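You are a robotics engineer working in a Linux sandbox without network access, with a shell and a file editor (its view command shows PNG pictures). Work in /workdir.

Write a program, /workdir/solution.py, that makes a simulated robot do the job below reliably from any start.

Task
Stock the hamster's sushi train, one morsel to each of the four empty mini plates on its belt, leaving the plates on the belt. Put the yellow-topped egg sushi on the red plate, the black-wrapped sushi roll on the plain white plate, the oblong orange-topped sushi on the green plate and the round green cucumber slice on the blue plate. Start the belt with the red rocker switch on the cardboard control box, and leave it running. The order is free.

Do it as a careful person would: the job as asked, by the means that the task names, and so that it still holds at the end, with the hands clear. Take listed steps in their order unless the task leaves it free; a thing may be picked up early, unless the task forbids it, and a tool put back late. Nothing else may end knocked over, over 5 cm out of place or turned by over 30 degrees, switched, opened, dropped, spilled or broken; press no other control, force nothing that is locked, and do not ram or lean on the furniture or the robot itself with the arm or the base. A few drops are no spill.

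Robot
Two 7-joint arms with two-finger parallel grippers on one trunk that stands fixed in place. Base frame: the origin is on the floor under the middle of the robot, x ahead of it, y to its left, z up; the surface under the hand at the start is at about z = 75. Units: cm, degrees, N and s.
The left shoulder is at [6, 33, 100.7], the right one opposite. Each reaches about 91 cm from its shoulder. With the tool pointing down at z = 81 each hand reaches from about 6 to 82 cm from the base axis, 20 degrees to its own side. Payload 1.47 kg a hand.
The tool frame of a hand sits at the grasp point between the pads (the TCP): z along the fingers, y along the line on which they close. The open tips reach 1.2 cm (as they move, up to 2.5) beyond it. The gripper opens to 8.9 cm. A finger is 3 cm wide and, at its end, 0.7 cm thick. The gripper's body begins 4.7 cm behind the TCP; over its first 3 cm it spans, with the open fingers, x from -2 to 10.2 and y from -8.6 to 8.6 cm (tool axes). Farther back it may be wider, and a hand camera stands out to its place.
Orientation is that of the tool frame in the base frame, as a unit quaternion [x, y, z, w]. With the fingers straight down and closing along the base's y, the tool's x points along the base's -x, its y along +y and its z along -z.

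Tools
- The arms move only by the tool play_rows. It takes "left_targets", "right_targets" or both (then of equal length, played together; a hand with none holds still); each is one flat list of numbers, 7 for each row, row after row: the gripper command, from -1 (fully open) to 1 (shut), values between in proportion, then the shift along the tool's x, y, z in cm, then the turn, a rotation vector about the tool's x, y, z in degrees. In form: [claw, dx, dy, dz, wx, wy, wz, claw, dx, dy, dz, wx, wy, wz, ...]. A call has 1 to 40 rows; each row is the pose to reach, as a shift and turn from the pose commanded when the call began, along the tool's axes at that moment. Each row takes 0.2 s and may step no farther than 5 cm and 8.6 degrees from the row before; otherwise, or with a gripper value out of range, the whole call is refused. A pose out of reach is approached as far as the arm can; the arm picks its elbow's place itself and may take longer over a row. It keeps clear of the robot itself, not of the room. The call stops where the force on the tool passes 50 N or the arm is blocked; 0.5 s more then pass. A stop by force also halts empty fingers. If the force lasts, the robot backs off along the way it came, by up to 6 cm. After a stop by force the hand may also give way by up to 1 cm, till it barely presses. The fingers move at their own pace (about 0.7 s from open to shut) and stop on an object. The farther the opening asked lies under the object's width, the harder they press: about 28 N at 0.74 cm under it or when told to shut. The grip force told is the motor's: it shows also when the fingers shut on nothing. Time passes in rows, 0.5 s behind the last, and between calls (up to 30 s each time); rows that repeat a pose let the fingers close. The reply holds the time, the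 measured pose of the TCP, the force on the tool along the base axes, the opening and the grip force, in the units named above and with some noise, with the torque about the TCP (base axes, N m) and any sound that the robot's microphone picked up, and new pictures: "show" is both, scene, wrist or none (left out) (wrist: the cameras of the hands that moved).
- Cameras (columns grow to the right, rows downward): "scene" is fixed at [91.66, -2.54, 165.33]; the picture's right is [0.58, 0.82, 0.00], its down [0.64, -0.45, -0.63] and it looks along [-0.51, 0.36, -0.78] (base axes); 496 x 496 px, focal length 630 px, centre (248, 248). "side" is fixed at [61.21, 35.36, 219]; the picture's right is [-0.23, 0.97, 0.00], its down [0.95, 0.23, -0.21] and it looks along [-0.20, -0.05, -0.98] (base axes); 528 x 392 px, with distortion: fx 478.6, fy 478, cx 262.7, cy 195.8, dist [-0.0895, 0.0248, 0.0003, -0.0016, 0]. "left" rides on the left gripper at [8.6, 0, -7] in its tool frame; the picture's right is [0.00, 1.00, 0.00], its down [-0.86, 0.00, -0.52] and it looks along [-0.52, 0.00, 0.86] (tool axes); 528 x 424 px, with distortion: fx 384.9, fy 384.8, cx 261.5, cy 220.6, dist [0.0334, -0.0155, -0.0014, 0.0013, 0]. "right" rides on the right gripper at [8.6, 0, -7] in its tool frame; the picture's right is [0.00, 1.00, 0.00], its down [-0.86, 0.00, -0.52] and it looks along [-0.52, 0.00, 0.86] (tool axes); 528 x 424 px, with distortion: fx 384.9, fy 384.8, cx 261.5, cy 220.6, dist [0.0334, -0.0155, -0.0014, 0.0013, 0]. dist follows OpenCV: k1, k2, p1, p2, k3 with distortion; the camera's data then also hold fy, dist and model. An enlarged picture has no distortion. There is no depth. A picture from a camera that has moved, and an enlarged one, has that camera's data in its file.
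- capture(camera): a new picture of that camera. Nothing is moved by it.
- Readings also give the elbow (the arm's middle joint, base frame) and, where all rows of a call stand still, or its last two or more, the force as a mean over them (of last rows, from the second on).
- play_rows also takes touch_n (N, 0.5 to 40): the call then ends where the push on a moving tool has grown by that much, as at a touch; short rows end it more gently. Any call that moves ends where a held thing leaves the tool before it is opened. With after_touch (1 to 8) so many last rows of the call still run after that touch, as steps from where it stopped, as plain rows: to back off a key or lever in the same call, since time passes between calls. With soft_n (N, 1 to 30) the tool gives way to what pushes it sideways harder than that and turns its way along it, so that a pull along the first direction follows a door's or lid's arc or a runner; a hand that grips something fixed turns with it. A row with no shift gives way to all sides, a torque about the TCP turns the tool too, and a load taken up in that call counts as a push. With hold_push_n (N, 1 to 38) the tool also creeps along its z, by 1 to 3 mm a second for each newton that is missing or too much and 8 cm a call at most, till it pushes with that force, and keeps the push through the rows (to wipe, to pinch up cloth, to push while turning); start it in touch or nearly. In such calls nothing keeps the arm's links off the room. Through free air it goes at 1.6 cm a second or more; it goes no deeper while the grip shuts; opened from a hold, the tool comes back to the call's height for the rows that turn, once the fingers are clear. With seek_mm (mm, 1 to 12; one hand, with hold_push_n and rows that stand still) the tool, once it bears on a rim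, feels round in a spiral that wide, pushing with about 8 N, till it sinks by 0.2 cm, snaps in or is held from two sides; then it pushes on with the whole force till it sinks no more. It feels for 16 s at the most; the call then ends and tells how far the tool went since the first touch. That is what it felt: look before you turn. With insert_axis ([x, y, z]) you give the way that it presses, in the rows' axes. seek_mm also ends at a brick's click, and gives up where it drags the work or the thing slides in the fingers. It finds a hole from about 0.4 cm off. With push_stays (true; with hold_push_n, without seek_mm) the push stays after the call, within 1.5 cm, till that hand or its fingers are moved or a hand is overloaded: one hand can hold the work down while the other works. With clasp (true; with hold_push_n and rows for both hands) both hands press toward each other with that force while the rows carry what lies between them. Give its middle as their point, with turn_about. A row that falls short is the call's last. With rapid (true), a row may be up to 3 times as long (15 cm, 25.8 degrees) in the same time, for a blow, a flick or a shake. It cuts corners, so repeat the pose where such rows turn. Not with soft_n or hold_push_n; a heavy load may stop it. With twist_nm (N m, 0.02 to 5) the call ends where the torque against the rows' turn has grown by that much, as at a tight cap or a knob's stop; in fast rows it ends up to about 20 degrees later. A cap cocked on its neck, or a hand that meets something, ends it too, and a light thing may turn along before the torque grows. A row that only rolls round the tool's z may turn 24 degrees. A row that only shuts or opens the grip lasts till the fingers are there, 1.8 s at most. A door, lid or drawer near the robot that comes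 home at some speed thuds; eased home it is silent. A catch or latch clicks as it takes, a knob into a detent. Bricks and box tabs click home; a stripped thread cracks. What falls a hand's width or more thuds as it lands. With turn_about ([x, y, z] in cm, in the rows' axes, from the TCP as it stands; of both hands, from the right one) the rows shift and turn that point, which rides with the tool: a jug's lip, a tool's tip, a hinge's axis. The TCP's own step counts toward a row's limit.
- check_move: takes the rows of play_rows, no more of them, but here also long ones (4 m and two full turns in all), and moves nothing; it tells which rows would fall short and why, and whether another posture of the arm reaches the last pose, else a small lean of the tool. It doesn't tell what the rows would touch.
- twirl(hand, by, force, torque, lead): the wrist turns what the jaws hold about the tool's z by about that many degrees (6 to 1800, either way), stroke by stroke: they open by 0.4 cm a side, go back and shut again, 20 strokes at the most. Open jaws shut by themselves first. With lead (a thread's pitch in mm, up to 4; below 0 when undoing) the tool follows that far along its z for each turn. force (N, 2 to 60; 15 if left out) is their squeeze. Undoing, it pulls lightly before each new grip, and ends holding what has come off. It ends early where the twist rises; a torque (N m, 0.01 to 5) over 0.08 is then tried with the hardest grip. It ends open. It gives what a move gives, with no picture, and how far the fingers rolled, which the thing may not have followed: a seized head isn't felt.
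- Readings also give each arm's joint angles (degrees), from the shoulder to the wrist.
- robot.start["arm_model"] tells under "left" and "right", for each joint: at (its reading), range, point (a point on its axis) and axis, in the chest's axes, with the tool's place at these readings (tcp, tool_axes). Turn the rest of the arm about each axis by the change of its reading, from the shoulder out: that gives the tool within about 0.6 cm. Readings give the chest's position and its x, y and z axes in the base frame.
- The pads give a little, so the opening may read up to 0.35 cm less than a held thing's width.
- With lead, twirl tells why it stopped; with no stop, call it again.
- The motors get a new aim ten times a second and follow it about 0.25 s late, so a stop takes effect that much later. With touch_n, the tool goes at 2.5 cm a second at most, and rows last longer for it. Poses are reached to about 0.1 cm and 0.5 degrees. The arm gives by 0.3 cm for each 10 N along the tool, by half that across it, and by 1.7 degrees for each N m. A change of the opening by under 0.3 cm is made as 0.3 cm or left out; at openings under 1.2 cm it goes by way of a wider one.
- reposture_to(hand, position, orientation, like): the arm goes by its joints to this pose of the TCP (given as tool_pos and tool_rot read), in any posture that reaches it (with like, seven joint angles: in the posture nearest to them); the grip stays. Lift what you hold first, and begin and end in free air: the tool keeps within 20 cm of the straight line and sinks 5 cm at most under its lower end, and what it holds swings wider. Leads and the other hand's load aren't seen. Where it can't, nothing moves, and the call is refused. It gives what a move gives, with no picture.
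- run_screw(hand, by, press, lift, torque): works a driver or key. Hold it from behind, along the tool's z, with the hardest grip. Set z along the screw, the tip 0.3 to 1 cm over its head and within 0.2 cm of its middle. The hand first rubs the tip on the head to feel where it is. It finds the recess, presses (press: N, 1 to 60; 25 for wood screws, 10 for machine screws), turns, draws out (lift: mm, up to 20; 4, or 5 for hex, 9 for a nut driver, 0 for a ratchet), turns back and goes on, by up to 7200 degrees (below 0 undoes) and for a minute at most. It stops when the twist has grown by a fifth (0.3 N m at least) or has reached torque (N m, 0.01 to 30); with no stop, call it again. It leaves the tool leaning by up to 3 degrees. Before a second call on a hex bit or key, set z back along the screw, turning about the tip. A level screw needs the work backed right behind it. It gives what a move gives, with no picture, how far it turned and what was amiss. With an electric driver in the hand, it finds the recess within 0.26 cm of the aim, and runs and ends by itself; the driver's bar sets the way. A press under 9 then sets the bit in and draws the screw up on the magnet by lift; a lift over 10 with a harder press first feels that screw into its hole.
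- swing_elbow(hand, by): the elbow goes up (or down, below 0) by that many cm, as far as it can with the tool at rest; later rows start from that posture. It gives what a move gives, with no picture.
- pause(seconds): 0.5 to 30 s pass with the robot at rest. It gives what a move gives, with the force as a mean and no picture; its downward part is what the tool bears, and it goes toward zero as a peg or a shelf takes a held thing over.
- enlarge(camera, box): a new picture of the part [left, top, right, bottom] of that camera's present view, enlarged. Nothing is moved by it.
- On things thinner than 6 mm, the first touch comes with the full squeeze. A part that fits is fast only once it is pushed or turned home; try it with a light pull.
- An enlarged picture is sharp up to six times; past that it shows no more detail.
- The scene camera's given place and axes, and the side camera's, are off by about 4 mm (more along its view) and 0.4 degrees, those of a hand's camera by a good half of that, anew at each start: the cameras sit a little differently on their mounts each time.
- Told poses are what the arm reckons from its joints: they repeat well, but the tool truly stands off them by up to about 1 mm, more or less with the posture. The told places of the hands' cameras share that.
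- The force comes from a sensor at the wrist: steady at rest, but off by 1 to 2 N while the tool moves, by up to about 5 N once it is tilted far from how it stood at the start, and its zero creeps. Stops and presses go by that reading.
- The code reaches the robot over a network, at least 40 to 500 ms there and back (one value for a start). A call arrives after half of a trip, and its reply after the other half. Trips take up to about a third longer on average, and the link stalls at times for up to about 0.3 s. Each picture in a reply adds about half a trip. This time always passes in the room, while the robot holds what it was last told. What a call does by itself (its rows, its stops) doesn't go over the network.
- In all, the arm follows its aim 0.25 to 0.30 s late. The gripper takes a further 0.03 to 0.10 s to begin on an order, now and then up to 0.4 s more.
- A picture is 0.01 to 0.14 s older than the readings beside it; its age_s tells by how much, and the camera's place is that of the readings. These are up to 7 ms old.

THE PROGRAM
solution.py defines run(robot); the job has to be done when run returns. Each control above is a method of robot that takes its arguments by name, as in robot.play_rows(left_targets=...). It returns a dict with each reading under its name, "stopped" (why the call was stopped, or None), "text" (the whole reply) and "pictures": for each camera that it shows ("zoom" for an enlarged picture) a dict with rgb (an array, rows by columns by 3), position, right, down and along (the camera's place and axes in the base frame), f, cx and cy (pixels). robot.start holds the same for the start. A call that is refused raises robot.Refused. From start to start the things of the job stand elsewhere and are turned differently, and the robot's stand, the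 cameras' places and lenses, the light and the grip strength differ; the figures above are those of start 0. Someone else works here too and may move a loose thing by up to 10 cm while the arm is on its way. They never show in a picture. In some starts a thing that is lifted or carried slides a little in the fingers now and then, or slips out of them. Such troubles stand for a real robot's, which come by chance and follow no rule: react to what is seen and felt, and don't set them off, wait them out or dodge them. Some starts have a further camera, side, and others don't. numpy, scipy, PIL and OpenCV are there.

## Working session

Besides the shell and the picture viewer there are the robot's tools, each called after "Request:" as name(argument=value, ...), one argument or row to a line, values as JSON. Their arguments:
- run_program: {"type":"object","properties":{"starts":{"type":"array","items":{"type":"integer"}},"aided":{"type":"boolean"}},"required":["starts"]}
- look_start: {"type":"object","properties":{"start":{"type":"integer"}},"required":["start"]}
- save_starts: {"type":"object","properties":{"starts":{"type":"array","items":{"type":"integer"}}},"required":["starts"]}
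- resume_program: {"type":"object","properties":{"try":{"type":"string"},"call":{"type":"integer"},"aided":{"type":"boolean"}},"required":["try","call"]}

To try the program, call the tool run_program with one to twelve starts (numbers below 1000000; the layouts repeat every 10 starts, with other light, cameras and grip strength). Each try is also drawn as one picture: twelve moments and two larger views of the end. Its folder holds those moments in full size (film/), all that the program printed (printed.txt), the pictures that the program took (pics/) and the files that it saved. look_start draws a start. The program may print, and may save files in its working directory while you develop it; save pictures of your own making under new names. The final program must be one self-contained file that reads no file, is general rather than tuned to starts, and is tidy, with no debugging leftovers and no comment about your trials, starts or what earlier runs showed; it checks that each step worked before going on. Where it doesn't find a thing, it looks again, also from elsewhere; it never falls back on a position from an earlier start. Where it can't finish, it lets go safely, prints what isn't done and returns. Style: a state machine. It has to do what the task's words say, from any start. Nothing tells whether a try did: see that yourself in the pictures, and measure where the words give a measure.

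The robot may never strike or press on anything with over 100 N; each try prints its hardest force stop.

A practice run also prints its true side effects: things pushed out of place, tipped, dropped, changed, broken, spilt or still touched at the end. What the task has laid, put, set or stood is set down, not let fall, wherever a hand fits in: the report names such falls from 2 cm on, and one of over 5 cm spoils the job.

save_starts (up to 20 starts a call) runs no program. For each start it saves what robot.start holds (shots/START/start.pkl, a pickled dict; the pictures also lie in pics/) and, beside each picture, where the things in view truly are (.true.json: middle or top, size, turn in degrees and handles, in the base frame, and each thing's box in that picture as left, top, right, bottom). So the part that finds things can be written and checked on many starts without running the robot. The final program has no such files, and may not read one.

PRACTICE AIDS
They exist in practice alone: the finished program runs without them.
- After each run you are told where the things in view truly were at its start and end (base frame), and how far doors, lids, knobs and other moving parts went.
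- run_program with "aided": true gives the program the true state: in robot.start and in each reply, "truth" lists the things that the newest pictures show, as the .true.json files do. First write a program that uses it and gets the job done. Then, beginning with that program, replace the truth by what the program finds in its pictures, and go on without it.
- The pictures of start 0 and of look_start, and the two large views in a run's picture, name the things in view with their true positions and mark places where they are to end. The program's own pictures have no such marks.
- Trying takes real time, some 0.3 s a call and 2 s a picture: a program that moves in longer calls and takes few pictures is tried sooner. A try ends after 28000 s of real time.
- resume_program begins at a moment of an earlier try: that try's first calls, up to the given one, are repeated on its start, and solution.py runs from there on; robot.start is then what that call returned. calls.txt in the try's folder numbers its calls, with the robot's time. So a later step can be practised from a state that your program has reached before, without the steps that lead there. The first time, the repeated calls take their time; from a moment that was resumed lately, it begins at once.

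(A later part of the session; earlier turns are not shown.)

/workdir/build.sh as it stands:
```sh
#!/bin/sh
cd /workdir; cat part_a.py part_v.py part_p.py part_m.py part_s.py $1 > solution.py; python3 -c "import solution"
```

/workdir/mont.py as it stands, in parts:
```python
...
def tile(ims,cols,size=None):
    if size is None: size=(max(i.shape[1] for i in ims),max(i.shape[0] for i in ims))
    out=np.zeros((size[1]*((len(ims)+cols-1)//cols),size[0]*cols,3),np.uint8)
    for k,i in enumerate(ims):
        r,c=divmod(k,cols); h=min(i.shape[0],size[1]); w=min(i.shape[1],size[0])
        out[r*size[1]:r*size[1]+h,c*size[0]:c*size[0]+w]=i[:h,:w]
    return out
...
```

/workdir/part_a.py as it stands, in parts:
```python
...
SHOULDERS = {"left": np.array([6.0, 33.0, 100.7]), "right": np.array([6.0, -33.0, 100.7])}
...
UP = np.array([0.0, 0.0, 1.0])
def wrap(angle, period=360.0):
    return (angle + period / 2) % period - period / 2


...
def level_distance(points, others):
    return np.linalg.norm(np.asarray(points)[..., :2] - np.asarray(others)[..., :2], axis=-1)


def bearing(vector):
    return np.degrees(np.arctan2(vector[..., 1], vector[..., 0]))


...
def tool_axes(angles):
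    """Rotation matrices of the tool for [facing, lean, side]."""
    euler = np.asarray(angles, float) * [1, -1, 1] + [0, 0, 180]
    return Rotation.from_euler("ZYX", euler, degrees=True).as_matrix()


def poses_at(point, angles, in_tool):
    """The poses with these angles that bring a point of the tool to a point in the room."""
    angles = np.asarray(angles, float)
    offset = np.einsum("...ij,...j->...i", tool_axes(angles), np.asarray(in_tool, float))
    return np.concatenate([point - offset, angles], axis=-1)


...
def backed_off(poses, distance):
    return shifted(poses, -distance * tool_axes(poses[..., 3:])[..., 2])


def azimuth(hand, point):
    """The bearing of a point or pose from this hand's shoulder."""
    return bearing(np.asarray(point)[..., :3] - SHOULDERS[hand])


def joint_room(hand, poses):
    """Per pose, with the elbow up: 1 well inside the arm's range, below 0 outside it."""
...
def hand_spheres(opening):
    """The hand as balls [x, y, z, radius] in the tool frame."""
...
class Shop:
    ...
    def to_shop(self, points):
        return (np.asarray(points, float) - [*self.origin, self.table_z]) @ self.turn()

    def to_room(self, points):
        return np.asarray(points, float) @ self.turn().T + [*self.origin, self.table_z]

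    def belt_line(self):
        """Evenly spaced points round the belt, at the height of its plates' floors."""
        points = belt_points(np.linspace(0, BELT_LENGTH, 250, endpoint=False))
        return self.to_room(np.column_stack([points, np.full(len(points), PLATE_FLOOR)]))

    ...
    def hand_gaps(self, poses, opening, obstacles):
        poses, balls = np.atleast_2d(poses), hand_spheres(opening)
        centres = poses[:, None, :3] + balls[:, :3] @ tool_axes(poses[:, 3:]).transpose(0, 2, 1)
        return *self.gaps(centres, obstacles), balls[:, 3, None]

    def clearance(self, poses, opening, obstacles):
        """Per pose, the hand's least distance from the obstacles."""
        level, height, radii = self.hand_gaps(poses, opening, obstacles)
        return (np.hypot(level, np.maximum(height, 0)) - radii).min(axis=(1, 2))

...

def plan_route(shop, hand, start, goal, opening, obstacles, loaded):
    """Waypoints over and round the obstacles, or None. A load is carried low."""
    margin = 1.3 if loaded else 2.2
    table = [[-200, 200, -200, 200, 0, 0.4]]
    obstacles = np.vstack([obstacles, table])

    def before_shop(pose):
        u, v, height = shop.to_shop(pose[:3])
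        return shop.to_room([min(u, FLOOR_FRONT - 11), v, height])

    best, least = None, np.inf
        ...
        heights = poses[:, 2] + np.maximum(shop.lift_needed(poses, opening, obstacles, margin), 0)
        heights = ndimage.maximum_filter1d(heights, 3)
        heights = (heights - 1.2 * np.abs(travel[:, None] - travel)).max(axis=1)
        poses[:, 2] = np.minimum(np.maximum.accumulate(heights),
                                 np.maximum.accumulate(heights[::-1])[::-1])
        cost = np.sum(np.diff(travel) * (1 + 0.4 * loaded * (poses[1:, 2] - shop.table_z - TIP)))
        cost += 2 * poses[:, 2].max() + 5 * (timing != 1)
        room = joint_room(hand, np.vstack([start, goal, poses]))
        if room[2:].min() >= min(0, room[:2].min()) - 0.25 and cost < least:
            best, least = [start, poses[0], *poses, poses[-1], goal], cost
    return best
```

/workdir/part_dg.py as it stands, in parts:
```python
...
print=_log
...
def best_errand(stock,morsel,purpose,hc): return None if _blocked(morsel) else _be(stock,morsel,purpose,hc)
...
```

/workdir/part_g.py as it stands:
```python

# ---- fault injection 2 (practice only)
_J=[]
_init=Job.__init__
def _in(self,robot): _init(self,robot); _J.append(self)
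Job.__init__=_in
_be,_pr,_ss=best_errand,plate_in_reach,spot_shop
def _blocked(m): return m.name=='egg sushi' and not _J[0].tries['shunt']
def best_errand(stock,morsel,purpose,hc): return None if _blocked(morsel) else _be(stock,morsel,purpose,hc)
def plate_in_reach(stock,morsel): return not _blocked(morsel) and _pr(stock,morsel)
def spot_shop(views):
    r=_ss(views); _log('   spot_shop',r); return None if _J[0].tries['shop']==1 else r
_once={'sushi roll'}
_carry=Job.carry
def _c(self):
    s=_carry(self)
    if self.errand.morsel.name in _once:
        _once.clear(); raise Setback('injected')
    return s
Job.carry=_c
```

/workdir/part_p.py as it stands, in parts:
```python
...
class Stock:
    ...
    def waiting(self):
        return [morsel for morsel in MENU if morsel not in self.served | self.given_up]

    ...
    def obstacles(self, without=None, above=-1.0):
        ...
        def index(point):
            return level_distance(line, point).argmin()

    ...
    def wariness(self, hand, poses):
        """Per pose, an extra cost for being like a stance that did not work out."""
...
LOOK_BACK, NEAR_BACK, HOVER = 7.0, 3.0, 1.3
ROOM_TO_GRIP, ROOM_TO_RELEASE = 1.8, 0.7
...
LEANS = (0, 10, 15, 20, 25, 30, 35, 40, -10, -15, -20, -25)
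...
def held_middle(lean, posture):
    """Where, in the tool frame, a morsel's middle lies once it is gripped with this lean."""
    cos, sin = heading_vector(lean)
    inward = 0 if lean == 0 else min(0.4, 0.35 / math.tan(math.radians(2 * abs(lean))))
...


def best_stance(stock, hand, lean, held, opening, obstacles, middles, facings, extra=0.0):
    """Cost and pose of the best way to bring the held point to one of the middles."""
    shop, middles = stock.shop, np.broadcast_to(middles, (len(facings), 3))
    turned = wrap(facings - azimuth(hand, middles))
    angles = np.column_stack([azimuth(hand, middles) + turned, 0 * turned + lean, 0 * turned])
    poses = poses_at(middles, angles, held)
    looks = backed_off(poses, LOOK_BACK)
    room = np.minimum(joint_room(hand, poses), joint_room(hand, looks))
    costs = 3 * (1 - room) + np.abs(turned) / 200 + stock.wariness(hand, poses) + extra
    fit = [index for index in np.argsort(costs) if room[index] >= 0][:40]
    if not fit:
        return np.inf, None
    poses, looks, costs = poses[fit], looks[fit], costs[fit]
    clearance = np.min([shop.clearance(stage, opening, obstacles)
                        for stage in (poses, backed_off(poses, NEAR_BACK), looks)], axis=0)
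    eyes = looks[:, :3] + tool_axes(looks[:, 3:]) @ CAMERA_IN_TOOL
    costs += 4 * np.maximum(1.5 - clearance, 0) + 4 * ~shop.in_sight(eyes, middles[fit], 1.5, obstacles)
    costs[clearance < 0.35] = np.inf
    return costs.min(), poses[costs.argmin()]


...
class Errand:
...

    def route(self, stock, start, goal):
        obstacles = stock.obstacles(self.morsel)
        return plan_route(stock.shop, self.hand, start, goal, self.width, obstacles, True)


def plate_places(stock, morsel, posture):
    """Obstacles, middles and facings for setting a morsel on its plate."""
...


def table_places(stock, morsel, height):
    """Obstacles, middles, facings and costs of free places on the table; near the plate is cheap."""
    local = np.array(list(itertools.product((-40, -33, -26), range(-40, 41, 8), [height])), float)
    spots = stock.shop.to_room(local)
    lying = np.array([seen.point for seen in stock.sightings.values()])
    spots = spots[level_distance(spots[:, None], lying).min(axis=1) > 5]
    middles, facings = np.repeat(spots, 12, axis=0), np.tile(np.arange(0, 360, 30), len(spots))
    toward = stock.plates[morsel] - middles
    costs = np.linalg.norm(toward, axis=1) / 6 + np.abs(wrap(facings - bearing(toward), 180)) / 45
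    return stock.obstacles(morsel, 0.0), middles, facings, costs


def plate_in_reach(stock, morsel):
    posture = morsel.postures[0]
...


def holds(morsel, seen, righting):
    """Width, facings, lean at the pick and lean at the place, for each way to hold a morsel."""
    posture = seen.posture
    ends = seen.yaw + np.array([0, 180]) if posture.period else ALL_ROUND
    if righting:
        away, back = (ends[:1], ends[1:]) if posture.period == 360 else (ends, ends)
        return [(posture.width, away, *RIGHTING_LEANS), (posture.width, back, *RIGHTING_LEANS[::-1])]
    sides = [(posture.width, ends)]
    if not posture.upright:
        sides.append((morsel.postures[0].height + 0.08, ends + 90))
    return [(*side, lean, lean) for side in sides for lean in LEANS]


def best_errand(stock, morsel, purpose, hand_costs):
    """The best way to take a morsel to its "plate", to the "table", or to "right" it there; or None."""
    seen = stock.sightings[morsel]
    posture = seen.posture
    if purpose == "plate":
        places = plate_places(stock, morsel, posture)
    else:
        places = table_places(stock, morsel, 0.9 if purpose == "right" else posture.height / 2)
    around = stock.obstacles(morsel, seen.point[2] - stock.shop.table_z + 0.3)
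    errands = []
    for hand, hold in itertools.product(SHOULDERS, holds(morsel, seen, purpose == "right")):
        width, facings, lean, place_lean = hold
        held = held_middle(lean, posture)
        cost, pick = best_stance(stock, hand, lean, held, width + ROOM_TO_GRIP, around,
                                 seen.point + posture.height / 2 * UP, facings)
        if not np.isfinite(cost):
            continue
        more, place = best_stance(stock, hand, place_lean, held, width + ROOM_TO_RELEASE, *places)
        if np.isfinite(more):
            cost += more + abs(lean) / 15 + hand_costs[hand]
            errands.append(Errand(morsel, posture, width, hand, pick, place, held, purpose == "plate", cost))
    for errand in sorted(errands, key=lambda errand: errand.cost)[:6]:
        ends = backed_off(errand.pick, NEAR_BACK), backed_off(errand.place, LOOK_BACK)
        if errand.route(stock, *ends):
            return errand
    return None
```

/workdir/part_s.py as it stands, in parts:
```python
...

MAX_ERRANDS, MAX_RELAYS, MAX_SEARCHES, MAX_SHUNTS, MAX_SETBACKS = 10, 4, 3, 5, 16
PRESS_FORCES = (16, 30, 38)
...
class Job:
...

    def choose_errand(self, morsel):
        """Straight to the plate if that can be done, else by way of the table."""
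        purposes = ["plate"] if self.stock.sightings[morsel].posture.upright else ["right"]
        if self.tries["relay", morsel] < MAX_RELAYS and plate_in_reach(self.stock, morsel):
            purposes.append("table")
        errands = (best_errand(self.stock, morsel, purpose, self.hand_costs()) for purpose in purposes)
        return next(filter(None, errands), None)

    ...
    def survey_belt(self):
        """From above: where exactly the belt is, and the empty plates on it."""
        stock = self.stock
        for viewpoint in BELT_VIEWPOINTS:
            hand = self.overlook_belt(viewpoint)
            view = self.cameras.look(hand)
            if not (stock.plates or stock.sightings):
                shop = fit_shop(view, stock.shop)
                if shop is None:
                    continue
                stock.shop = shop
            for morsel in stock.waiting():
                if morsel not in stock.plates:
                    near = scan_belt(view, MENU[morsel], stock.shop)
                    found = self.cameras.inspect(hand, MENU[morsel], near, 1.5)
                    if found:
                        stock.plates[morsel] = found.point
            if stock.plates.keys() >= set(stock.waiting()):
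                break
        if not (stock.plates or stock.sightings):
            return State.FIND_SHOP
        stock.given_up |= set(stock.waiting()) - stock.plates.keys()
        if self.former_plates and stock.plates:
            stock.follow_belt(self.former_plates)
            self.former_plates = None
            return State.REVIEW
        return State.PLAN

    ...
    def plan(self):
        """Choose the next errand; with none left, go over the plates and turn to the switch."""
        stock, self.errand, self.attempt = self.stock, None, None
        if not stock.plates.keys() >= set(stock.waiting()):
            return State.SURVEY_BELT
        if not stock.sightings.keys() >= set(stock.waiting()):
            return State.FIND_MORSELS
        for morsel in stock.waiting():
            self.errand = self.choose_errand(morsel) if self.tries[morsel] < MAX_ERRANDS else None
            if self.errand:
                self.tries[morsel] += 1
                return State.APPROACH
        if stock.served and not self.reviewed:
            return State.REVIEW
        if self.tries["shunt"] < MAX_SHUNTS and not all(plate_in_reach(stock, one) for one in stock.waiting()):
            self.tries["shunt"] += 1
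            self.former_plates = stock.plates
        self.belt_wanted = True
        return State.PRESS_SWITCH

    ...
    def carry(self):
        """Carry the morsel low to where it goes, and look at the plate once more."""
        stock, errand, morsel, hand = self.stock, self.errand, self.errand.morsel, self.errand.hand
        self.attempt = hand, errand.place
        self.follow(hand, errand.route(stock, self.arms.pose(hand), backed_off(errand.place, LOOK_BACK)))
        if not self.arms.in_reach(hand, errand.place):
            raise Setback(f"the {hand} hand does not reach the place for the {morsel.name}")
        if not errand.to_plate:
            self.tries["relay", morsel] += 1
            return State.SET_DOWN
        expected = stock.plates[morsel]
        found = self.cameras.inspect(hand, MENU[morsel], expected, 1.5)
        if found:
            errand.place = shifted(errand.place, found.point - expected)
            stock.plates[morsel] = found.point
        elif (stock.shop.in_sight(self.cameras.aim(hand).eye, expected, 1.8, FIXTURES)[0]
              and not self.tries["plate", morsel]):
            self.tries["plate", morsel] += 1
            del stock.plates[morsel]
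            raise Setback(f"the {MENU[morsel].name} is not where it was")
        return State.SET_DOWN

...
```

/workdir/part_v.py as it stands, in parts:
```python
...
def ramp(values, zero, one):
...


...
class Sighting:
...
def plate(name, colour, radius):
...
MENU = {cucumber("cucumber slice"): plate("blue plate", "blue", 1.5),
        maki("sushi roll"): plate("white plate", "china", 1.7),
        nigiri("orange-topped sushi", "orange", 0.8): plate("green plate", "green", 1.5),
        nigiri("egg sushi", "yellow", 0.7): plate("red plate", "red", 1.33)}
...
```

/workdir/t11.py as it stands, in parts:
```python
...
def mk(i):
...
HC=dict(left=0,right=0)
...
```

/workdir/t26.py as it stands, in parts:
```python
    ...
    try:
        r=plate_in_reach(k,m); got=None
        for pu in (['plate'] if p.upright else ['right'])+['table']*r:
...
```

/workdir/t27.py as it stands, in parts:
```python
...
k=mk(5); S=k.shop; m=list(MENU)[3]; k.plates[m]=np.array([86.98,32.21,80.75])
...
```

```bash
cd /workdir && cat >> t27.py <<'EOF'
print(S.origin,S.heading,S.to_shop(k.sightings[m].point))
for lean in (30,35,40):
    held=held_middle(lean,p)
    ps=poses_at(k.sightings[m].point+0.55*UP,np.array([[-2,lean,0]],float),held)
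    print(lean,joint_room('left',np.vstack([ps,backed_off(ps,7)])),[S.clearance(backed_off(ps,b),2.9,k.obstacles(m,0.3)) for b in (0,3,7)])
    lv,h,r=S.hand_gaps(ps,2.9,k.obstacles(m,0.3)); d=np.hypot(lv,np.maximum(h,0))-r; i=np.unravel_index(d.argmin(),d.shape); print(hand_spheres(2.9)[i[1]],k.obstacles(m,0.3)[i[2]])
EOF
python3 t27.py; ls tries 2>/dev/null | tail -5; ls; 
```

```text
left 30 5.5 [86.8 32.1 84.  30.  30.   0. ] [0.5 1. ] inf False
  lift [-5.4]
left 35 3.6 [86.7 32.  84.  30.  35.   0. ] [1. 1.] inf False
  lift [-5.1]
left 40 3.2 [86.5 32.  84.  30.  40.   0. ] [1. 1.] inf False
  lift [-2.]
[85. 45.] 0.0 [-25.9  -7.9   0. ]
30 [-0.3  0.1] [array([4.2]), array([6.7]), array([10.5])]
[ 1.1 -1.8  2.1  0.4] [-19.5  22.  -25.   40.    0.    0.4]
35 [-0.6 -0.4] [array([4.4]), array([7.]), array([10.8])]
[ 1.1 -1.8  2.1  0.4] [-19.5  22.  -25.   40.    0.    0.4]
40 [-0.4 -0.8] [array([4.5]), array([7.3]), array([11.1])]
[ 1.1 -1.8  2.1  0.4] [-19.5  22.  -25.   40.    0.    0.4]
build.sh
devlib.py
digest.py
geo.py
lib.py
mont.py
old
part_a.py
part_d.py
part_df.py
part_dg.py
part_e.py
part_f.py
part_g.py
part_m.py
part_p.py
part_s.py
part_t.py
part_v.py
part_x.py
part_x0.py
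pics
runs
shots
show.py
solution.py
st.py
start0
summ.py
t1.py
t10.py
t11.py
t12.py
t13.py
t14.py
t15.py
t16.py
t17.py
t18.py
t19.py
t2.py
t20.py
t21.py
t22.py
t23.py
t24.py
t25.py
t26.py
t27.py
t3.py
t4.py
t5.py
t6.py
t7.py
t8.py
t9.py
v
```

```bash
cd /workdir && python3 t11.py > /tmp/before.txt; mkdir -p old/c3 && cp part_*.py old/c3/ && python3 - <<'EOF'
import re
def sub(path, old, new):
    s=open(path).read(); assert s.count(old)==1,(path,old,s.count(old)); open(path,'w').write(s.replace(old,new))

sub('part_a.py','''def plan_route(shop, hand, start, goal, opening, obstacles, loaded):
    """Waypoints over and round the obstacles, or None. A load is carried low."""
''','''def plan_route(shop, hand, start, goal, opening, obstacles, loaded, slack=0.25):
    """Waypoints over and round the obstacles, or None. A load is carried low.

    The slack is how far the joint room may sink below nought on the way.
    """
''')
sub('part_a.py','min(0, room[:2].min()) - 0.25 and','min(0, room[:2].min()) - slack and')
sub('part_p.py','''    def route(self, stock, start, goal):
        obstacles = stock.obstacles(self.morsel)
        return plan_route(stock.shop, self.hand, start, goal, self.width, obstacles, True)
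''','''    def route(self, stock, start, goal, slack=0.33):
        obstacles = stock.obstacles(self.morsel)
        return plan_route(stock.shop, self.hand, start, goal, self.width, obstacles, True, slack)
''')
sub('part_p.py','if errand.route(stock, *ends):','if errand.route(stock, *ends, slack=0.18):')

sub('part_p.py','''def best_stance(stock, hand, lean, held, opening, obstacles, middles, facings, extra=0.0):
    """Cost and pose of the best way to bring the held point to one of the middles."""
    shop, middles = stock.shop, np.broadcast_to(middles, (len(facings), 3))
    turned = wrap(facings - azimuth(hand, middles))
    angles = np.column_stack([azimuth(hand, middles) + turned, 0 * turned + lean, 0 * turned])
    poses = poses_at(middles, angles, held)
    looks = backed_off(poses, LOOK_BACK)
    room = np.minimum(joint_room(hand, poses), joint_room(hand, looks))
    costs = 3 * (1 - room) + np.abs(turned) / 200 + stock.wariness(hand, poses) + extra
    fit = [index for index in np.argsort(costs) if room[index] >= 0][:40]
    if not fit:
        return np.inf, None
    poses, looks, costs = poses[fit], looks[fit], costs[fit]
''','''def stances(hand, lean, held, middles, facings):
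    """The poses that bring the held point to the middles, and the joint room there and on the way in."""
    toward = azimuth(hand, middles)
    angles = np.stack(np.broadcast_arrays(toward + wrap(facings - toward), lean, 0), axis=-1)
    poses = poses_at(middles, angles, held)
    return poses, np.minimum(joint_room(hand, poses), joint_room(hand, backed_off(poses, LOOK_BACK)))


def best_stance(stock, hand, lean, held, opening, obstacles, middles, facings, extra=0.0):
    """Cost and pose of the best way to bring the held point to one of the middles."""
    shop, middles = stock.shop, np.broadcast_to(middles, (len(facings), 3))
    poses, room = stances(hand, lean, held, middles, facings)
    turned = np.abs(poses[:, 3] - azimuth(hand, middles))
    costs = 3 * (1 - room) + turned / 200 + stock.wariness(hand, poses) + extra
    fit = [index for index in np.argsort(costs) if room[index] >= 0][:40]
    if not fit:
        return np.inf, None
    poses, looks, costs = poses[fit], backed_off(poses[fit], LOOK_BACK), costs[fit]
''')
s=open('part_p.py').read()
a=s.index('def table_places'); b=s.index('def holds(')
s=s[:a]+'''def plate_reaches(stock, morsel):
    """Each (hand, lean) with which a morsel can be set on its plate."""
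    posture = morsel.postures[0]
    places, opening = plate_places(stock, morsel, posture), posture.width + ROOM_TO_RELEASE
    for hand, lean in itertools.product(SHOULDERS, LEANS):
        if np.isfinite(best_stance(stock, hand, lean, held_middle(lean, posture), opening, *places)[0]):
            yield hand, lean


def table_places(stock, morsel, height):
    """Obstacles, middles, facings and costs of free places on the table.

    A place is cheap if it is near the plate and the morsel can be taken on from there.
    """
    local = np.array(list(itertools.product((-40, -33, -26), range(-40, 41, 8), [height])), float)
    spots = stock.shop.to_room(local)
    lying = np.array([seen.point for seen in stock.sightings.values()])
    spots = spots[level_distance(spots[:, None], lying).min(axis=1) > 5]
    middles, facings = np.repeat(spots, 12, axis=0), np.tile(np.arange(0, 360, 30), len(spots))
    onward = np.zeros(len(middles))
    for (hand, lean), turn in itertools.product(plate_reaches(stock, morsel), (0, 180)):
        _, room = stances(hand, lean, held_middle(lean, morsel.postures[0]), middles, facings + turn)
        onward = np.maximum(onward, ramp(room, 0, 0.3))
    toward = stock.plates[morsel] - middles
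    costs = np.linalg.norm(toward, axis=1) / 6 + np.abs(wrap(facings - bearing(toward), 180)) / 45
    return stock.obstacles(morsel, 0.0), middles, facings, costs + 8 * (1 - onward)


'''+s[b:]
open('part_p.py','w').write(s)

sub('part_s.py','''    def choose_errand(self, morsel):
        """Straight to the plate if that can be done, else by way of the table."""
        purposes = ["plate"] if self.stock.sightings[morsel].posture.upright else ["right"]
        if self.tries["relay", morsel] < MAX_RELAYS and plate_in_reach(self.stock, morsel):
            purposes.append("table")
''','''    def plate_must_move(self, morsel):
        """Whether setting a morsel elsewhere on the table is of no use while its plate stands so."""
        relays = self.tries["relay", morsel, self.tries["shunt"]]
        return relays >= MAX_RELAYS or not any(plate_reaches(self.stock, morsel))

    def choose_errand(self, morsel):
        """Straight to the plate if that can be done, else by way of the table."""
        purposes = ["plate"] if self.stock.sightings[morsel].posture.upright else ["right"]
        if not self.plate_must_move(morsel):
            purposes.append("table")
''')
sub('part_s.py','''        for morsel in stock.waiting():
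            self.errand = self.choose_errand(morsel) if self.tries[morsel] < MAX_ERRANDS else None
''','''        hopeful = [morsel for morsel in stock.waiting() if self.tries[morsel] < MAX_ERRANDS]
        for morsel in hopeful:
            self.errand = self.choose_errand(morsel)
''')
sub('part_s.py','''not all(plate_in_reach(stock, one) for one in stock.waiting()):''','''any(map(self.plate_must_move, hopeful)):''')
sub('part_s.py','''            self.tries["relay", morsel] += 1
''','''            self.tries["relay", morsel, self.tries["shunt"]] += 1
''')
sub('part_s.py','MAX_SETBACKS = 10, 4, 3, 5, 16','MAX_SETBACKS = 10, 3, 3, 5, 16')
sub('part_g.py','_be,_pr,_ss=best_errand,plate_in_reach,spot_shop','_be,_pr,_ss=best_errand,plate_reaches,spot_shop')
sub('part_g.py','def plate_in_reach(stock,morsel): return not _blocked(morsel) and _pr(stock,morsel)','def plate_reaches(stock,morsel): return [] if _blocked(morsel) else _pr(stock,morsel)')
for f in ('t11.py','t26.py'):
    s=open(f).read().replace('plate_in_reach(k,m)','any(plate_reaches(k,m))'); open(f,'w').write(s)
EOF
./build.sh; cat lib.py | head -30; python3 t11.py > /tmp/after.txt; cat /tmp/before.txt; echo; cat /tmp/after.txt
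```

```text
import pickle,glob,json,time
exec(''.join(open('/workdir/part_%s.py'%k).read() for k in 'avpms'))
np.set_printoptions(suppress=True,precision=2,linewidth=200)
def L(f): return pickle.load(open(f,'rb'))
TN=dict(zip(['cucumber slice','mini sushi roll','carrot mini sushi','egg mini sushi','blue mini plate','white mini plate','green mini plate','red mini plate'],[*MENU,*MENU.values()]))
SN=dict(egg='egg mini sushi',roll='mini sushi roll',carrot='carrot mini sushi',cucumber='cucumber slice')
def draw(v,fit,col=(255,0,255)):
    im=v.rgb[:,:,::-1].copy(); c=v.pixels(fit.point+Rotation.from_euler('z',fit.yaw,degrees=True).apply(fit.posture.parts[0]))
    cv2.polylines(im,[cv2.convexHull(c.round().astype('i4'))],True,col,1); return im
from t3 import station
def trueshop(i):
    o,R=station(i%10); return Shop(o,float(np.degrees(np.arctan2(R[1,0],R[0,0]))))
def handof(p):
    st=p['state']; h=min(SHOULDERS,key=lambda h:np.linalg.norm(np.array(st[h+'_tool_pos'])-p['position']))
    return h,np.array(st[h+'_tool_pos']),Rotation.from_quat(st[h+'_tool_rot']),st[h+'_opening']
0 cuc 1.7 l[ 60  10 100] sus 3.2 l[30  0 20] ora 3.9 l[-41   0  30] egg 1.6 l[102   0 -10] over [np.float64(0.2), np.float64(0.3), np.float64(0.3)] press [np.float64(2.9), np.float64(2.0)] 0.5s
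1 cuc 3.6 l[-60  35  70] sus 4.9 l[100  20  40] ora 5.1 l[11  0 20] egg 4.1 l[-46  30  50] over [np.float64(0.2), np.float64(0.3), np.float64(0.3)] press [np.float64(5.0), np.float64(4.7)] 0.4s
2 cuc 2.1 l[60 20 60] sus 3.7 l[ 0  0 20] ora 4.8 l[-99  20   0] egg 0.7 l[ 57   0 -10] over [np.float64(0.2), np.float64(0.3), np.float64(0.3)] press [np.float64(2.9), np.float64(2.0)] 0.5s
3 cuc 2.0 r[-50  20  60] sus 3.9 r[ 0 20  0] ora 4.9 l[52 20  0] egg 6.2 l[-140   25  -10] over [np.float64(0.2), np.float64(0.5), np.float64(0.5)] press [np.float64(2.9), np.float64(2.0)] 0.5s
4 cuc 1.0 l[20  0 50] sus 6.1 l[  0 -25 130] ora 7.7 l[ 74  35 -50] egg 11.2 l[ 57 -10 170] over [np.float64(0.2), np.float64(0.3), np.float64(0.3)] press [np.float64(2.9), np.float64(2.0)] 0.4s
5 cuc 3.5 l[70 25 30] sus 4.0 l[-90  20   0] ora 4.8 l[-66  20   0] egg 3.1 l[ -17  -25 -150] over [np.float64(0.2), np.float64(0.3), np.float64(0.3)] press [np.float64(2.9), np.float64(2.0)] 0.4s
6 cuc 7.0 r[-160   10   60] sus 3.9 l[-20  10   0] ora 3.7 l[ -5   0 -30] egg 1.8 l[ -85  -15 -160] over [np.float64(0.1), np.float64(0.4), np.float64(0.4)] press [np.float64(2.9), np.float64(2.1)] 0.5s
7 cuc 1.3 l[-10   0  50] sus 2.9 l[-30   0  20] ora 4.2 l[-18   0  30] egg 0.4 l[-63   0 -10] over [np.float64(0.2), np.float64(0.3), np.float64(0.3)] press [np.float64(2.9), np.float64(2.0)] 0.6s
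8 cuc 2.9 l[-10 -20 -90] sus 2.1 l[60  0 30] ora 5.7 l[ 15 -10  40] egg 0.4 l[82  0 40] over [np.float64(0.2), np.float64(0.3), np.float64(0.3)] press [np.float64(2.9), np.float64(2.8)] 0.4s
9 cuc 0.7 l[-40   0  50] sus 3.3 l[20  0 20] ora 4.0 l[-33   0  30] egg 4.6 l[87  0 30] over [np.float64(0.2), np.float64(0.3), np.float64(0.3)] press [np.float64(2.9), np.float64(2.0)] 0.5s

0 cuc 1.7 l[ 60  10 100] sus 3.2 l[30  0 20] ora 3.9 l[-41   0  30] egg 1.6 l[102   0 -10] over [np.float64(0.2), np.float64(0.3), np.float64(0.3)] press [np.float64(2.9), np.float64(2.0)] 0.5s
1 cuc 3.6 l[-60  35  70] sus 4.9 l[100  20  40] ora 5.1 l[11  0 20] egg 4.1 l[-46  30  50] over [np.float64(0.2), np.float64(0.3), np.float64(0.3)] press [np.float64(5.0), np.float64(4.7)] 0.4s
2 cuc 2.1 l[60 20 60] sus 3.7 l[ 0  0 20] ora 4.8 l[-99  20   0] egg 0.7 l[ 57   0 -10] over [np.float64(0.2), np.float64(0.3), np.float64(0.3)] press [np.float64(2.9), np.float64(2.0)] 0.5s
3 cuc 2.0 r[-50  20  60] sus 3.9 r[ 0 20  0] ora 4.9 l[52 20  0] egg 6.2 l[-140   25  -10] over [np.float64(0.2), np.float64(0.5), np.float64(0.5)] press [np.float64(2.9), np.float64(2.0)] 0.6s
4 cuc 1.0 l[20  0 50] sus 6.1 l[  0 -25 130] ora 7.7 l[ 74  35 -50] egg 11.2 l[ 57 -10 170] over [np.float64(0.2), np.float64(0.3), np.float64(0.3)] press [np.float64(2.9), np.float64(2.0)] 0.4s
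5 cuc 3.5 l[70 25 30] sus 4.0 l[-90  20   0] ora 4.8 l[-66  20   0] egg 3.1 l[ -17  -25 -150] over [np.float64(0.2), np.float64(0.3), np.float64(0.3)] press [np.float64(2.9), np.float64(2.0)] 0.4s
6 cuc 7.0 r[-160   10   60] sus 3.9 l[-20  10   0] ora 3.7 l[ -5   0 -30] egg 1.8 l[ -85  -15 -160] over [np.float64(0.1), np.float64(0.4), np.float64(0.4)] press [np.float64(2.9), np.float64(2.1)] 0.6s
7 cuc 1.3 l[-10   0  50] sus 2.9 l[-30   0  20] ora 4.2 l[-18   0  30] egg 0.4 l[-63   0 -10] over [np.float64(0.2), np.float64(0.3), np.float64(0.3)] press [np.float64(2.9), np.float64(2.0)] 0.6s
8 cuc 2.9 l[-10 -20 -90] sus 2.1 l[60  0 30] ora 5.7 l[ 15 -10  40] egg 0.4 l[82  0 40] over [np.float64(0.2), np.float64(0.3), np.float64(0.3)] press [np.float64(2.9), np.float64(2.8)] 0.5s
9 cuc 0.7 l[-40   0  50] sus 3.3 l[20  0 20] ora 4.0 l[-33   0  30] egg 4.6 l[87  0 30] over [np.float64(0.2), np.float64(0.3), np.float64(0.3)] press [np.float64(2.9), np.float64(2.0)] 0.6s
```

```bash
cd /workdir && cat > t28.py <<'EOF'
from t11 import *
import sys
rng=np.random.default_rng(int(sys.argv[1])); res=Counter()
for it in range(int(sys.argv[2])):
    i=it%10; k=mk(i); S=k.shop; line=S.belt_line(); o=rng.integers(250); m=list(MENU)[rng.integers(4)]
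    for j,mm in enumerate(MENU):
        k.plates[mm]=line[(o+j*25)%250].copy()
        if mm is not m: k.sightings[mm].point=k.plates[mm].copy()
    if not any(plate_reaches(k,m)): res['far']+=1; continue
    for n in range(4):
        if best_errand(k,m,'plate',HC): res[n]+=1; break
        e=best_errand(k,m,'table',HC)
        if not e: res['noerr']+=1; print(i,m.name,k.sightings[m].point,k.plates[m],list(plate_reaches(k,m))); break
        mid=e.place[:3]+tool_axes(e.place[3:])@e.held
        k.sightings[m]=Sighting(np.r_[mid[:2],75],e.place[3] if m.postures[0].period else 0,m.postures[0],1)
    else: res['exhausted']+=1; print('exh',i,m.name,k.sightings[m].point,k.plates[m],list(plate_reaches(k,m)))
print(res)
EOF
nproc; for s in 1 2 3; do python3 t28.py $s 150 & done; wait; cat part_d.py part_g.py > part_dg.py; ./build.sh part_dg.py
```

```text
2
Counter({0: 122, 'far': 27, 1: 1})
Counter({0: 120, 'far': 26, 1: 4})
Counter({0: 123, 'far': 22, 1: 4, 2: 1})
```

Request:
run_program(
  starts=[15,11],
  aided=true,
)

```text
start 15: the program ran to its end; ended at 656 s after 376 calls; force stops 0; side effects: none; picture: runs/023_start15/film.png
truly, at the start (base frame, cm): egg mini sushi middle [43.7, 21.6, 75.5], turned -17.0 degrees; red mini plate middle [79.7, 37.1, 80.8], turned -82.0 degrees; mini sushi roll middle [41.8, 29.8, 75.5], turned 67.0 degrees; white mini plate middle [79.8, 43.6, 80.8], turned -90.0 degrees; carrot mini sushi middle [48.0, 39.6, 75.5], turned 114.0 degrees; green mini plate middle [80.0, 48.0, 80.8], turned -90.0 degrees; cucumber slice middle [54.0, 35.9, 75.2], turned -100.0 degrees; blue mini plate middle [83.8, 32.2, 80.8], turned -90.0 degrees; belt switch middle [71.2, 16.8, 79.8], turned to -11.0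 degrees (shut -11.0, open 11.0); direction lever middle [70.4, 6.1, 81.4], turned to -24.0 degrees (shut -24.0, open 24.0); lantern switch middle [71.2, 2.0, 79.8], turned to -11.0 degrees (shut -11.0, open 11.0); speed dial middle [71.2, 11.3, 80.2], turned to 0.0 degrees (shut -120.0, open 120.0); water dish middle [70.0, -7.0, 76.5], turned -90.0 degrees; lap reset button middle [76.4, 3.4, 81.4], slid to -0.0 (shut 0.0, open 0.2); sponge middle [70.0, -18.0, 76.6]
truly, at the end (base frame, cm): egg mini sushi middle [90.7, 51.5, 81.4], turned 104.0 degrees; red mini plate middle [90.6, 51.5, 80.8], turned 104.0 degrees; mini sushi roll middle [90.4, 45.1, 81.3], turned 33.0 degrees; white mini plate middle [90.5, 45.0, 80.8], turned 95.0 degrees; carrot mini sushi middle [90.2, 40.4, 81.4], turned 6.0 degrees; green mini plate middle [90.2, 40.5, 80.8], turned 96.0 degrees; cucumber slice middle [87.6, 57.5, 81.1], turned 163.0 degrees; blue mini plate middle [87.6, 57.5, 80.8], turned 76.0 degrees; belt switch middle [71.2, 16.8, 79.8], turned to 11.0 degrees (shut -11.0, open 11.0)
truly, parts that move: belt switch turns from -11 (shut) to 11 (open) degrees: -11 at the start, -11 to 11 on the way, 11 at the end; direction lever turns from -24 (shut) to 24 (open) degrees: -24 at the start, -24 to -24 on the way, -24 at the end; lantern switch turns from -11 (shut) to 11 (open) degrees: -11 at the start, -11 to -11 on the way, -11 at the end; speed dial turns from -120 (shut) to 120 (open) degrees: 0 at the start, 0 to 0 on the way, 0 at the end; lap reset button slides from 0 (shut) to 2 (open) mm: -0 at the start, -0 to -0 on the way, -0 at the end

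start 11: the program ran to its end; ended at 521 s after 313 calls; force stops 0; side effects: none; picture: runs/023_start11/film.png
truly, at the start (base frame, cm): egg mini sushi middle [67.8, 38.0, 75.5], turned 134.0 degrees; red mini plate middle [70.9, 62.7, 80.8], turned -166.0 degrees; mini sushi roll middle [35.4, 41.5, 75.5], turned 166.0 degrees; white mini plate middle [68.1, 66.0, 80.8], turned -45.0 degrees; carrot mini sushi middle [46.9, 42.2, 75.5], turned 11.0 degrees; green mini plate middle [65.1, 69.3, 80.8], turned -45.0 degrees; cucumber slice middle [69.2, 18.9, 75.2], turned -3.0 degrees; blue mini plate middle [78.9, 60.8, 80.8], turned -45.0 degrees; belt switch middle [80.8, 41.0, 79.8], turned to -11.0 degrees (shut -11.0, open 11.0); cardboard mini stool middle [58.8, 66.5, 77.0], turned -43.0 degrees; dried chicken shred middle [62.3, 71.6, 80.9], turned 3.0 degrees; chequered mini plate middle [62.3, 71.6, 80.8], turned -25.0 degrees; white mini saucer middle [62.3, 65.8, 75.7], turned -45.0 degrees; broccoli floret middle [45.4, 80.1, 76.6], turned -53.0 degrees; cardboard mini crate middle [65.3, 62.5, 76.3], turned -9.0 degrees
truly, at the end (base frame, cm): egg mini sushi middle [79.0, 60.0, 81.4], turned -118.0 degrees; red mini plate middle [78.9, 59.9, 80.8], turned -89.0 degrees; mini sushi roll middle [74.3, 60.3, 81.3], turned 52.0 degrees; white mini plate middle [74.2, 60.1, 80.8], turned -18.0 degrees; carrot mini sushi middle [70.7, 63.1, 81.4], turned 35.0 degrees; green mini plate middle [70.8, 63.1, 80.8], turned -37.0 degrees; cucumber slice middle [80.6, 68.3, 81.1], turned -131.0 degrees; blue mini plate middle [80.6, 68.2, 80.8], turned 54.0 degrees; belt switch middle [80.9, 41.1, 79.8], turned to 11.0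 degrees (shut -11.0, open 11.0); food pellet middle [25.1, 91.6, 76.8], turned -42.0 degrees; food tray middle [40.3, 81.6, 76.1], turned -45.0 degrees; apple piece middle [22.6, 98.8, 76.7], turned -39.0 degrees; broccoli floret middle [41.2, 85.0, 76.6], turned -44.0 degrees; apple piece middle [15.9, 100.4, 76.7], turned 117.0 degrees; wooden board middle [23.7, 98.6, 75.6], turned -43.0 degrees
truly, parts that move: belt switch turns from -11 (shut) to 11 (open) degrees: -11 at the start, -11 to 11 on the way, 11 at the end; direction lever turns from -24 (shut) to 24 (open) degrees: -24 at the start, -24 to -24 on the way, -24 at the end; speed dial turns from -120 (shut) to 120 (open) degrees: 0 at the start, 0 to 0 on the way, 0 at the end; lantern switch turns from -11 (shut) to 11 (open) degrees: -11 at the start, -11 to -11 on the way, -11 at the end; lap reset button slides from 0 (shut) to 2 (open) mm: -0 at the start, -0 to -0 on the way, -0 at the end
```

```bash
cd /workdir && grep -v '^   ' runs/023_start15/log.txt | cut -c1-170; echo; grep -c . runs/023_start11/log.txt; grep -i -E "setback|FAULT" runs/023_start11/log.txt
```

```text
  111 approach -> GRIP 
  128 grip -> CARRY 
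  136 carry -> SET_DOWN 1.35 1.0 [  2.  42. -16.  76.  19.  45. -20.]
Setback in carry: injected
  155 recover -> PLAN 
  155 plan -> FIND_MORSELS 
  165 find_morsels -> PLAN 
  165 plan -> APPROACH sushi roll left pick [ 42.  29.  78. -10. -25.   0.] place [ 80.  44.  84. 130. -25.   0.] plate True cost 7.7
  179 approach -> GRIP 
  192 grip -> CARRY 
  200 carry -> SET_DOWN 1.4 0.5 [ -8.  53. -17.  54.  40.  69.  99.]
  209 set_down -> CHECK_PLACE 
  209 check_place -> PLAN 
  209 plan -> APPROACH orange-topped sushi left pick [ 48.  39.  78. -70.  20.   0.] place [80. 48. 84.  0. 20.  0.] plate True cost 5.1
  231 approach -> GRIP 
  252 grip -> CARRY 
  258 carry -> SET_DOWN 1.12 0.6 [  2.  45. -23.  71.  27.  49. -27.]
  267 set_down -> CHECK_PLACE 
  267 check_place -> PLAN 
  267 plan -> REVIEW 
  280 review -> PLAN 
  280 plan -> PRESS_SWITCH 
  304 press_switch -> CHECK_BELT 
  331 check_belt -> PRESS_SWITCH 
  354 press_switch -> CHECK_BELT 
  372 check_belt -> SURVEY_BELT 
  372 survey_belt -> REVIEW [85.15 45.16] 0.4
  372 review -> PLAN 
  372 plan -> PRESS_SWITCH 
  400 press_switch -> CHECK_BELT 
  433 check_belt -> PRESS_SWITCH 
  457 press_switch -> CHECK_BELT 
  474 check_belt -> SURVEY_BELT 
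  474 survey_belt -> REVIEW [85.15 45.16] 0.4
  474 review -> PLAN 
  474 plan -> APPROACH egg sushi left pick [ 44.  21.  78. -20.   0.   0.] place [ 59.  37.  78. -30.   0.   0.] plate False cost 6.0
  494 approach -> PLAN 
  494 plan -> APPROACH egg sushi left pick [ 49.  15.  78. -20.   0.   0.] place [ 59.  37.  78. -30.   0.   0.] plate False cost 5.4
  501 approach -> GRIP 
  514 grip -> CARRY 
  520 carry -> SET_DOWN 1.07 0.5 [ -2.  21.  -2. 111.   1.  48. -35.]
  528 set_down -> CHECK_PLACE 
  528 check_place -> PLAN 
  528 plan -> APPROACH egg sushi left pick [ 59.  37.  78. -33.   0.   0.] place [59. 29. 78. 30.  0.  0.] plate False cost 5.6
  534 approach -> GRIP 
  547 grip -> CARRY 
  552 carry -> SET_DOWN 1.12 0.4 [ 14.  21. -10. 111.   5.  48.  31.]
  560 set_down -> CHECK_PLACE 
  560 check_place -> PLAN 
  560 plan -> APPROACH egg sushi left pick [59. 29. 78. 28. 40.  0.] place [86. 32. 84. 30. 40.  0.] plate True cost 6.3
  568 approach -> GRIP 
  585 grip -> CARRY 
  591 carry -> SET_DOWN 1.12 1.3 [ 18.  46. -16.  78. -28.  28.  61.]
  600 set_down -> CHECK_PLACE 
  600 check_place -> PLAN 
  600 plan -> REVIEW 
  606 review -> PLAN 
  606 plan -> PRESS_SWITCH 
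  633 press_switch -> CHECK_BELT 
  650 check_belt -> WITHDRAW 
  656 withdraw -> DONE 
All four plates are stocked and the belt runs.

146
Setback in carry: injected
```

View /workdir/runs/023_start15/film.png

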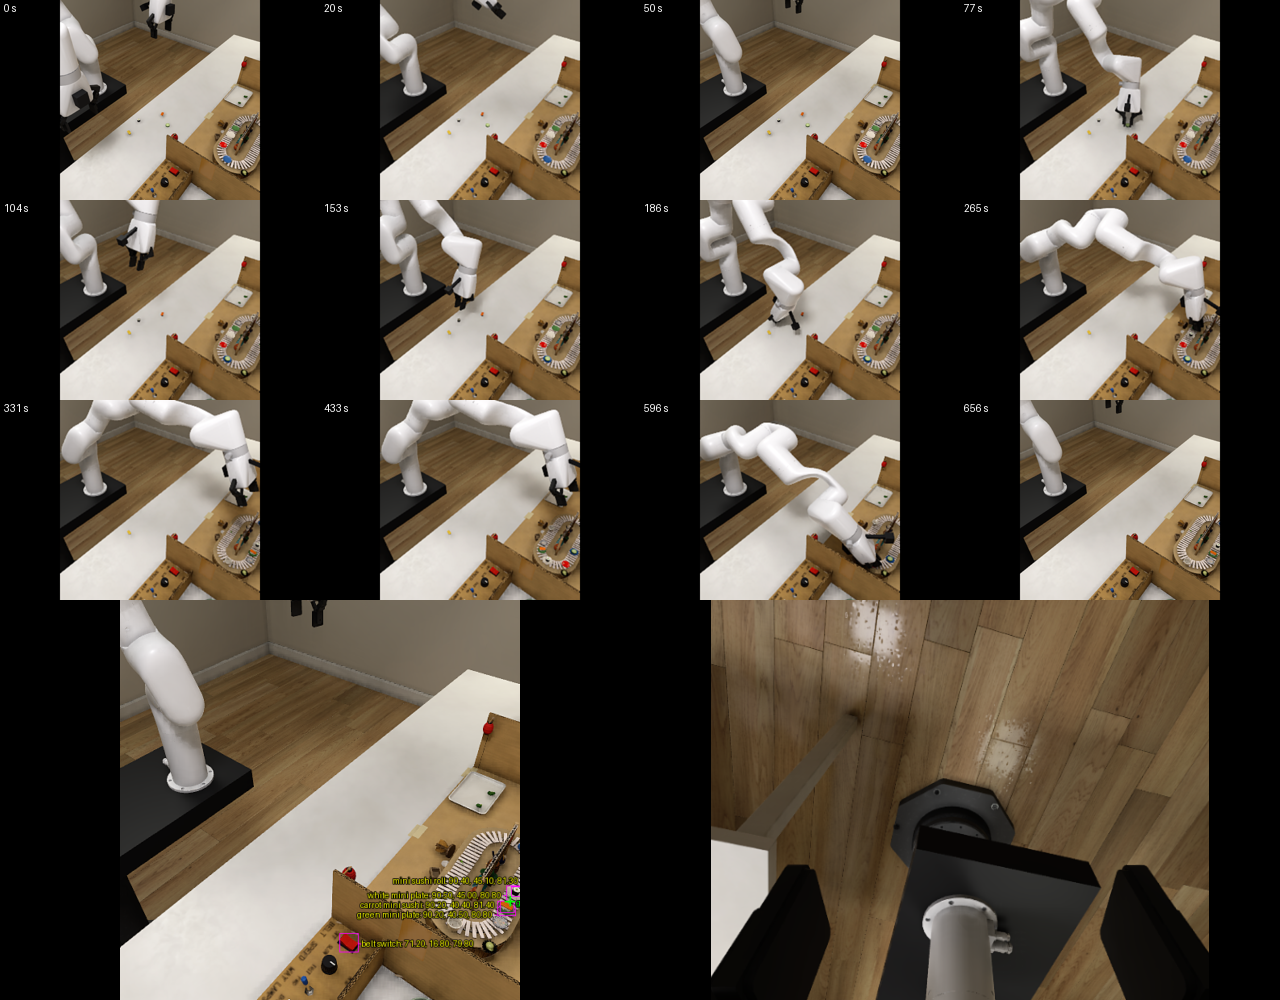

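```bash
cd /workdir && sed -i "s/^FAULTS=.*/FAULTS={'sushi roll':('drop',0.75,True),'egg sushi':('drop',1.0,True)}/" part_f.py && cat part_d.py part_f.py > part_df.py && ./build.sh part_df.py && grep -n "^FAULTS" solution.py
```

```text
1634:FAULTS={'sushi roll':('drop',0.75,True),'egg sushi':('drop',1.0,True)}
```

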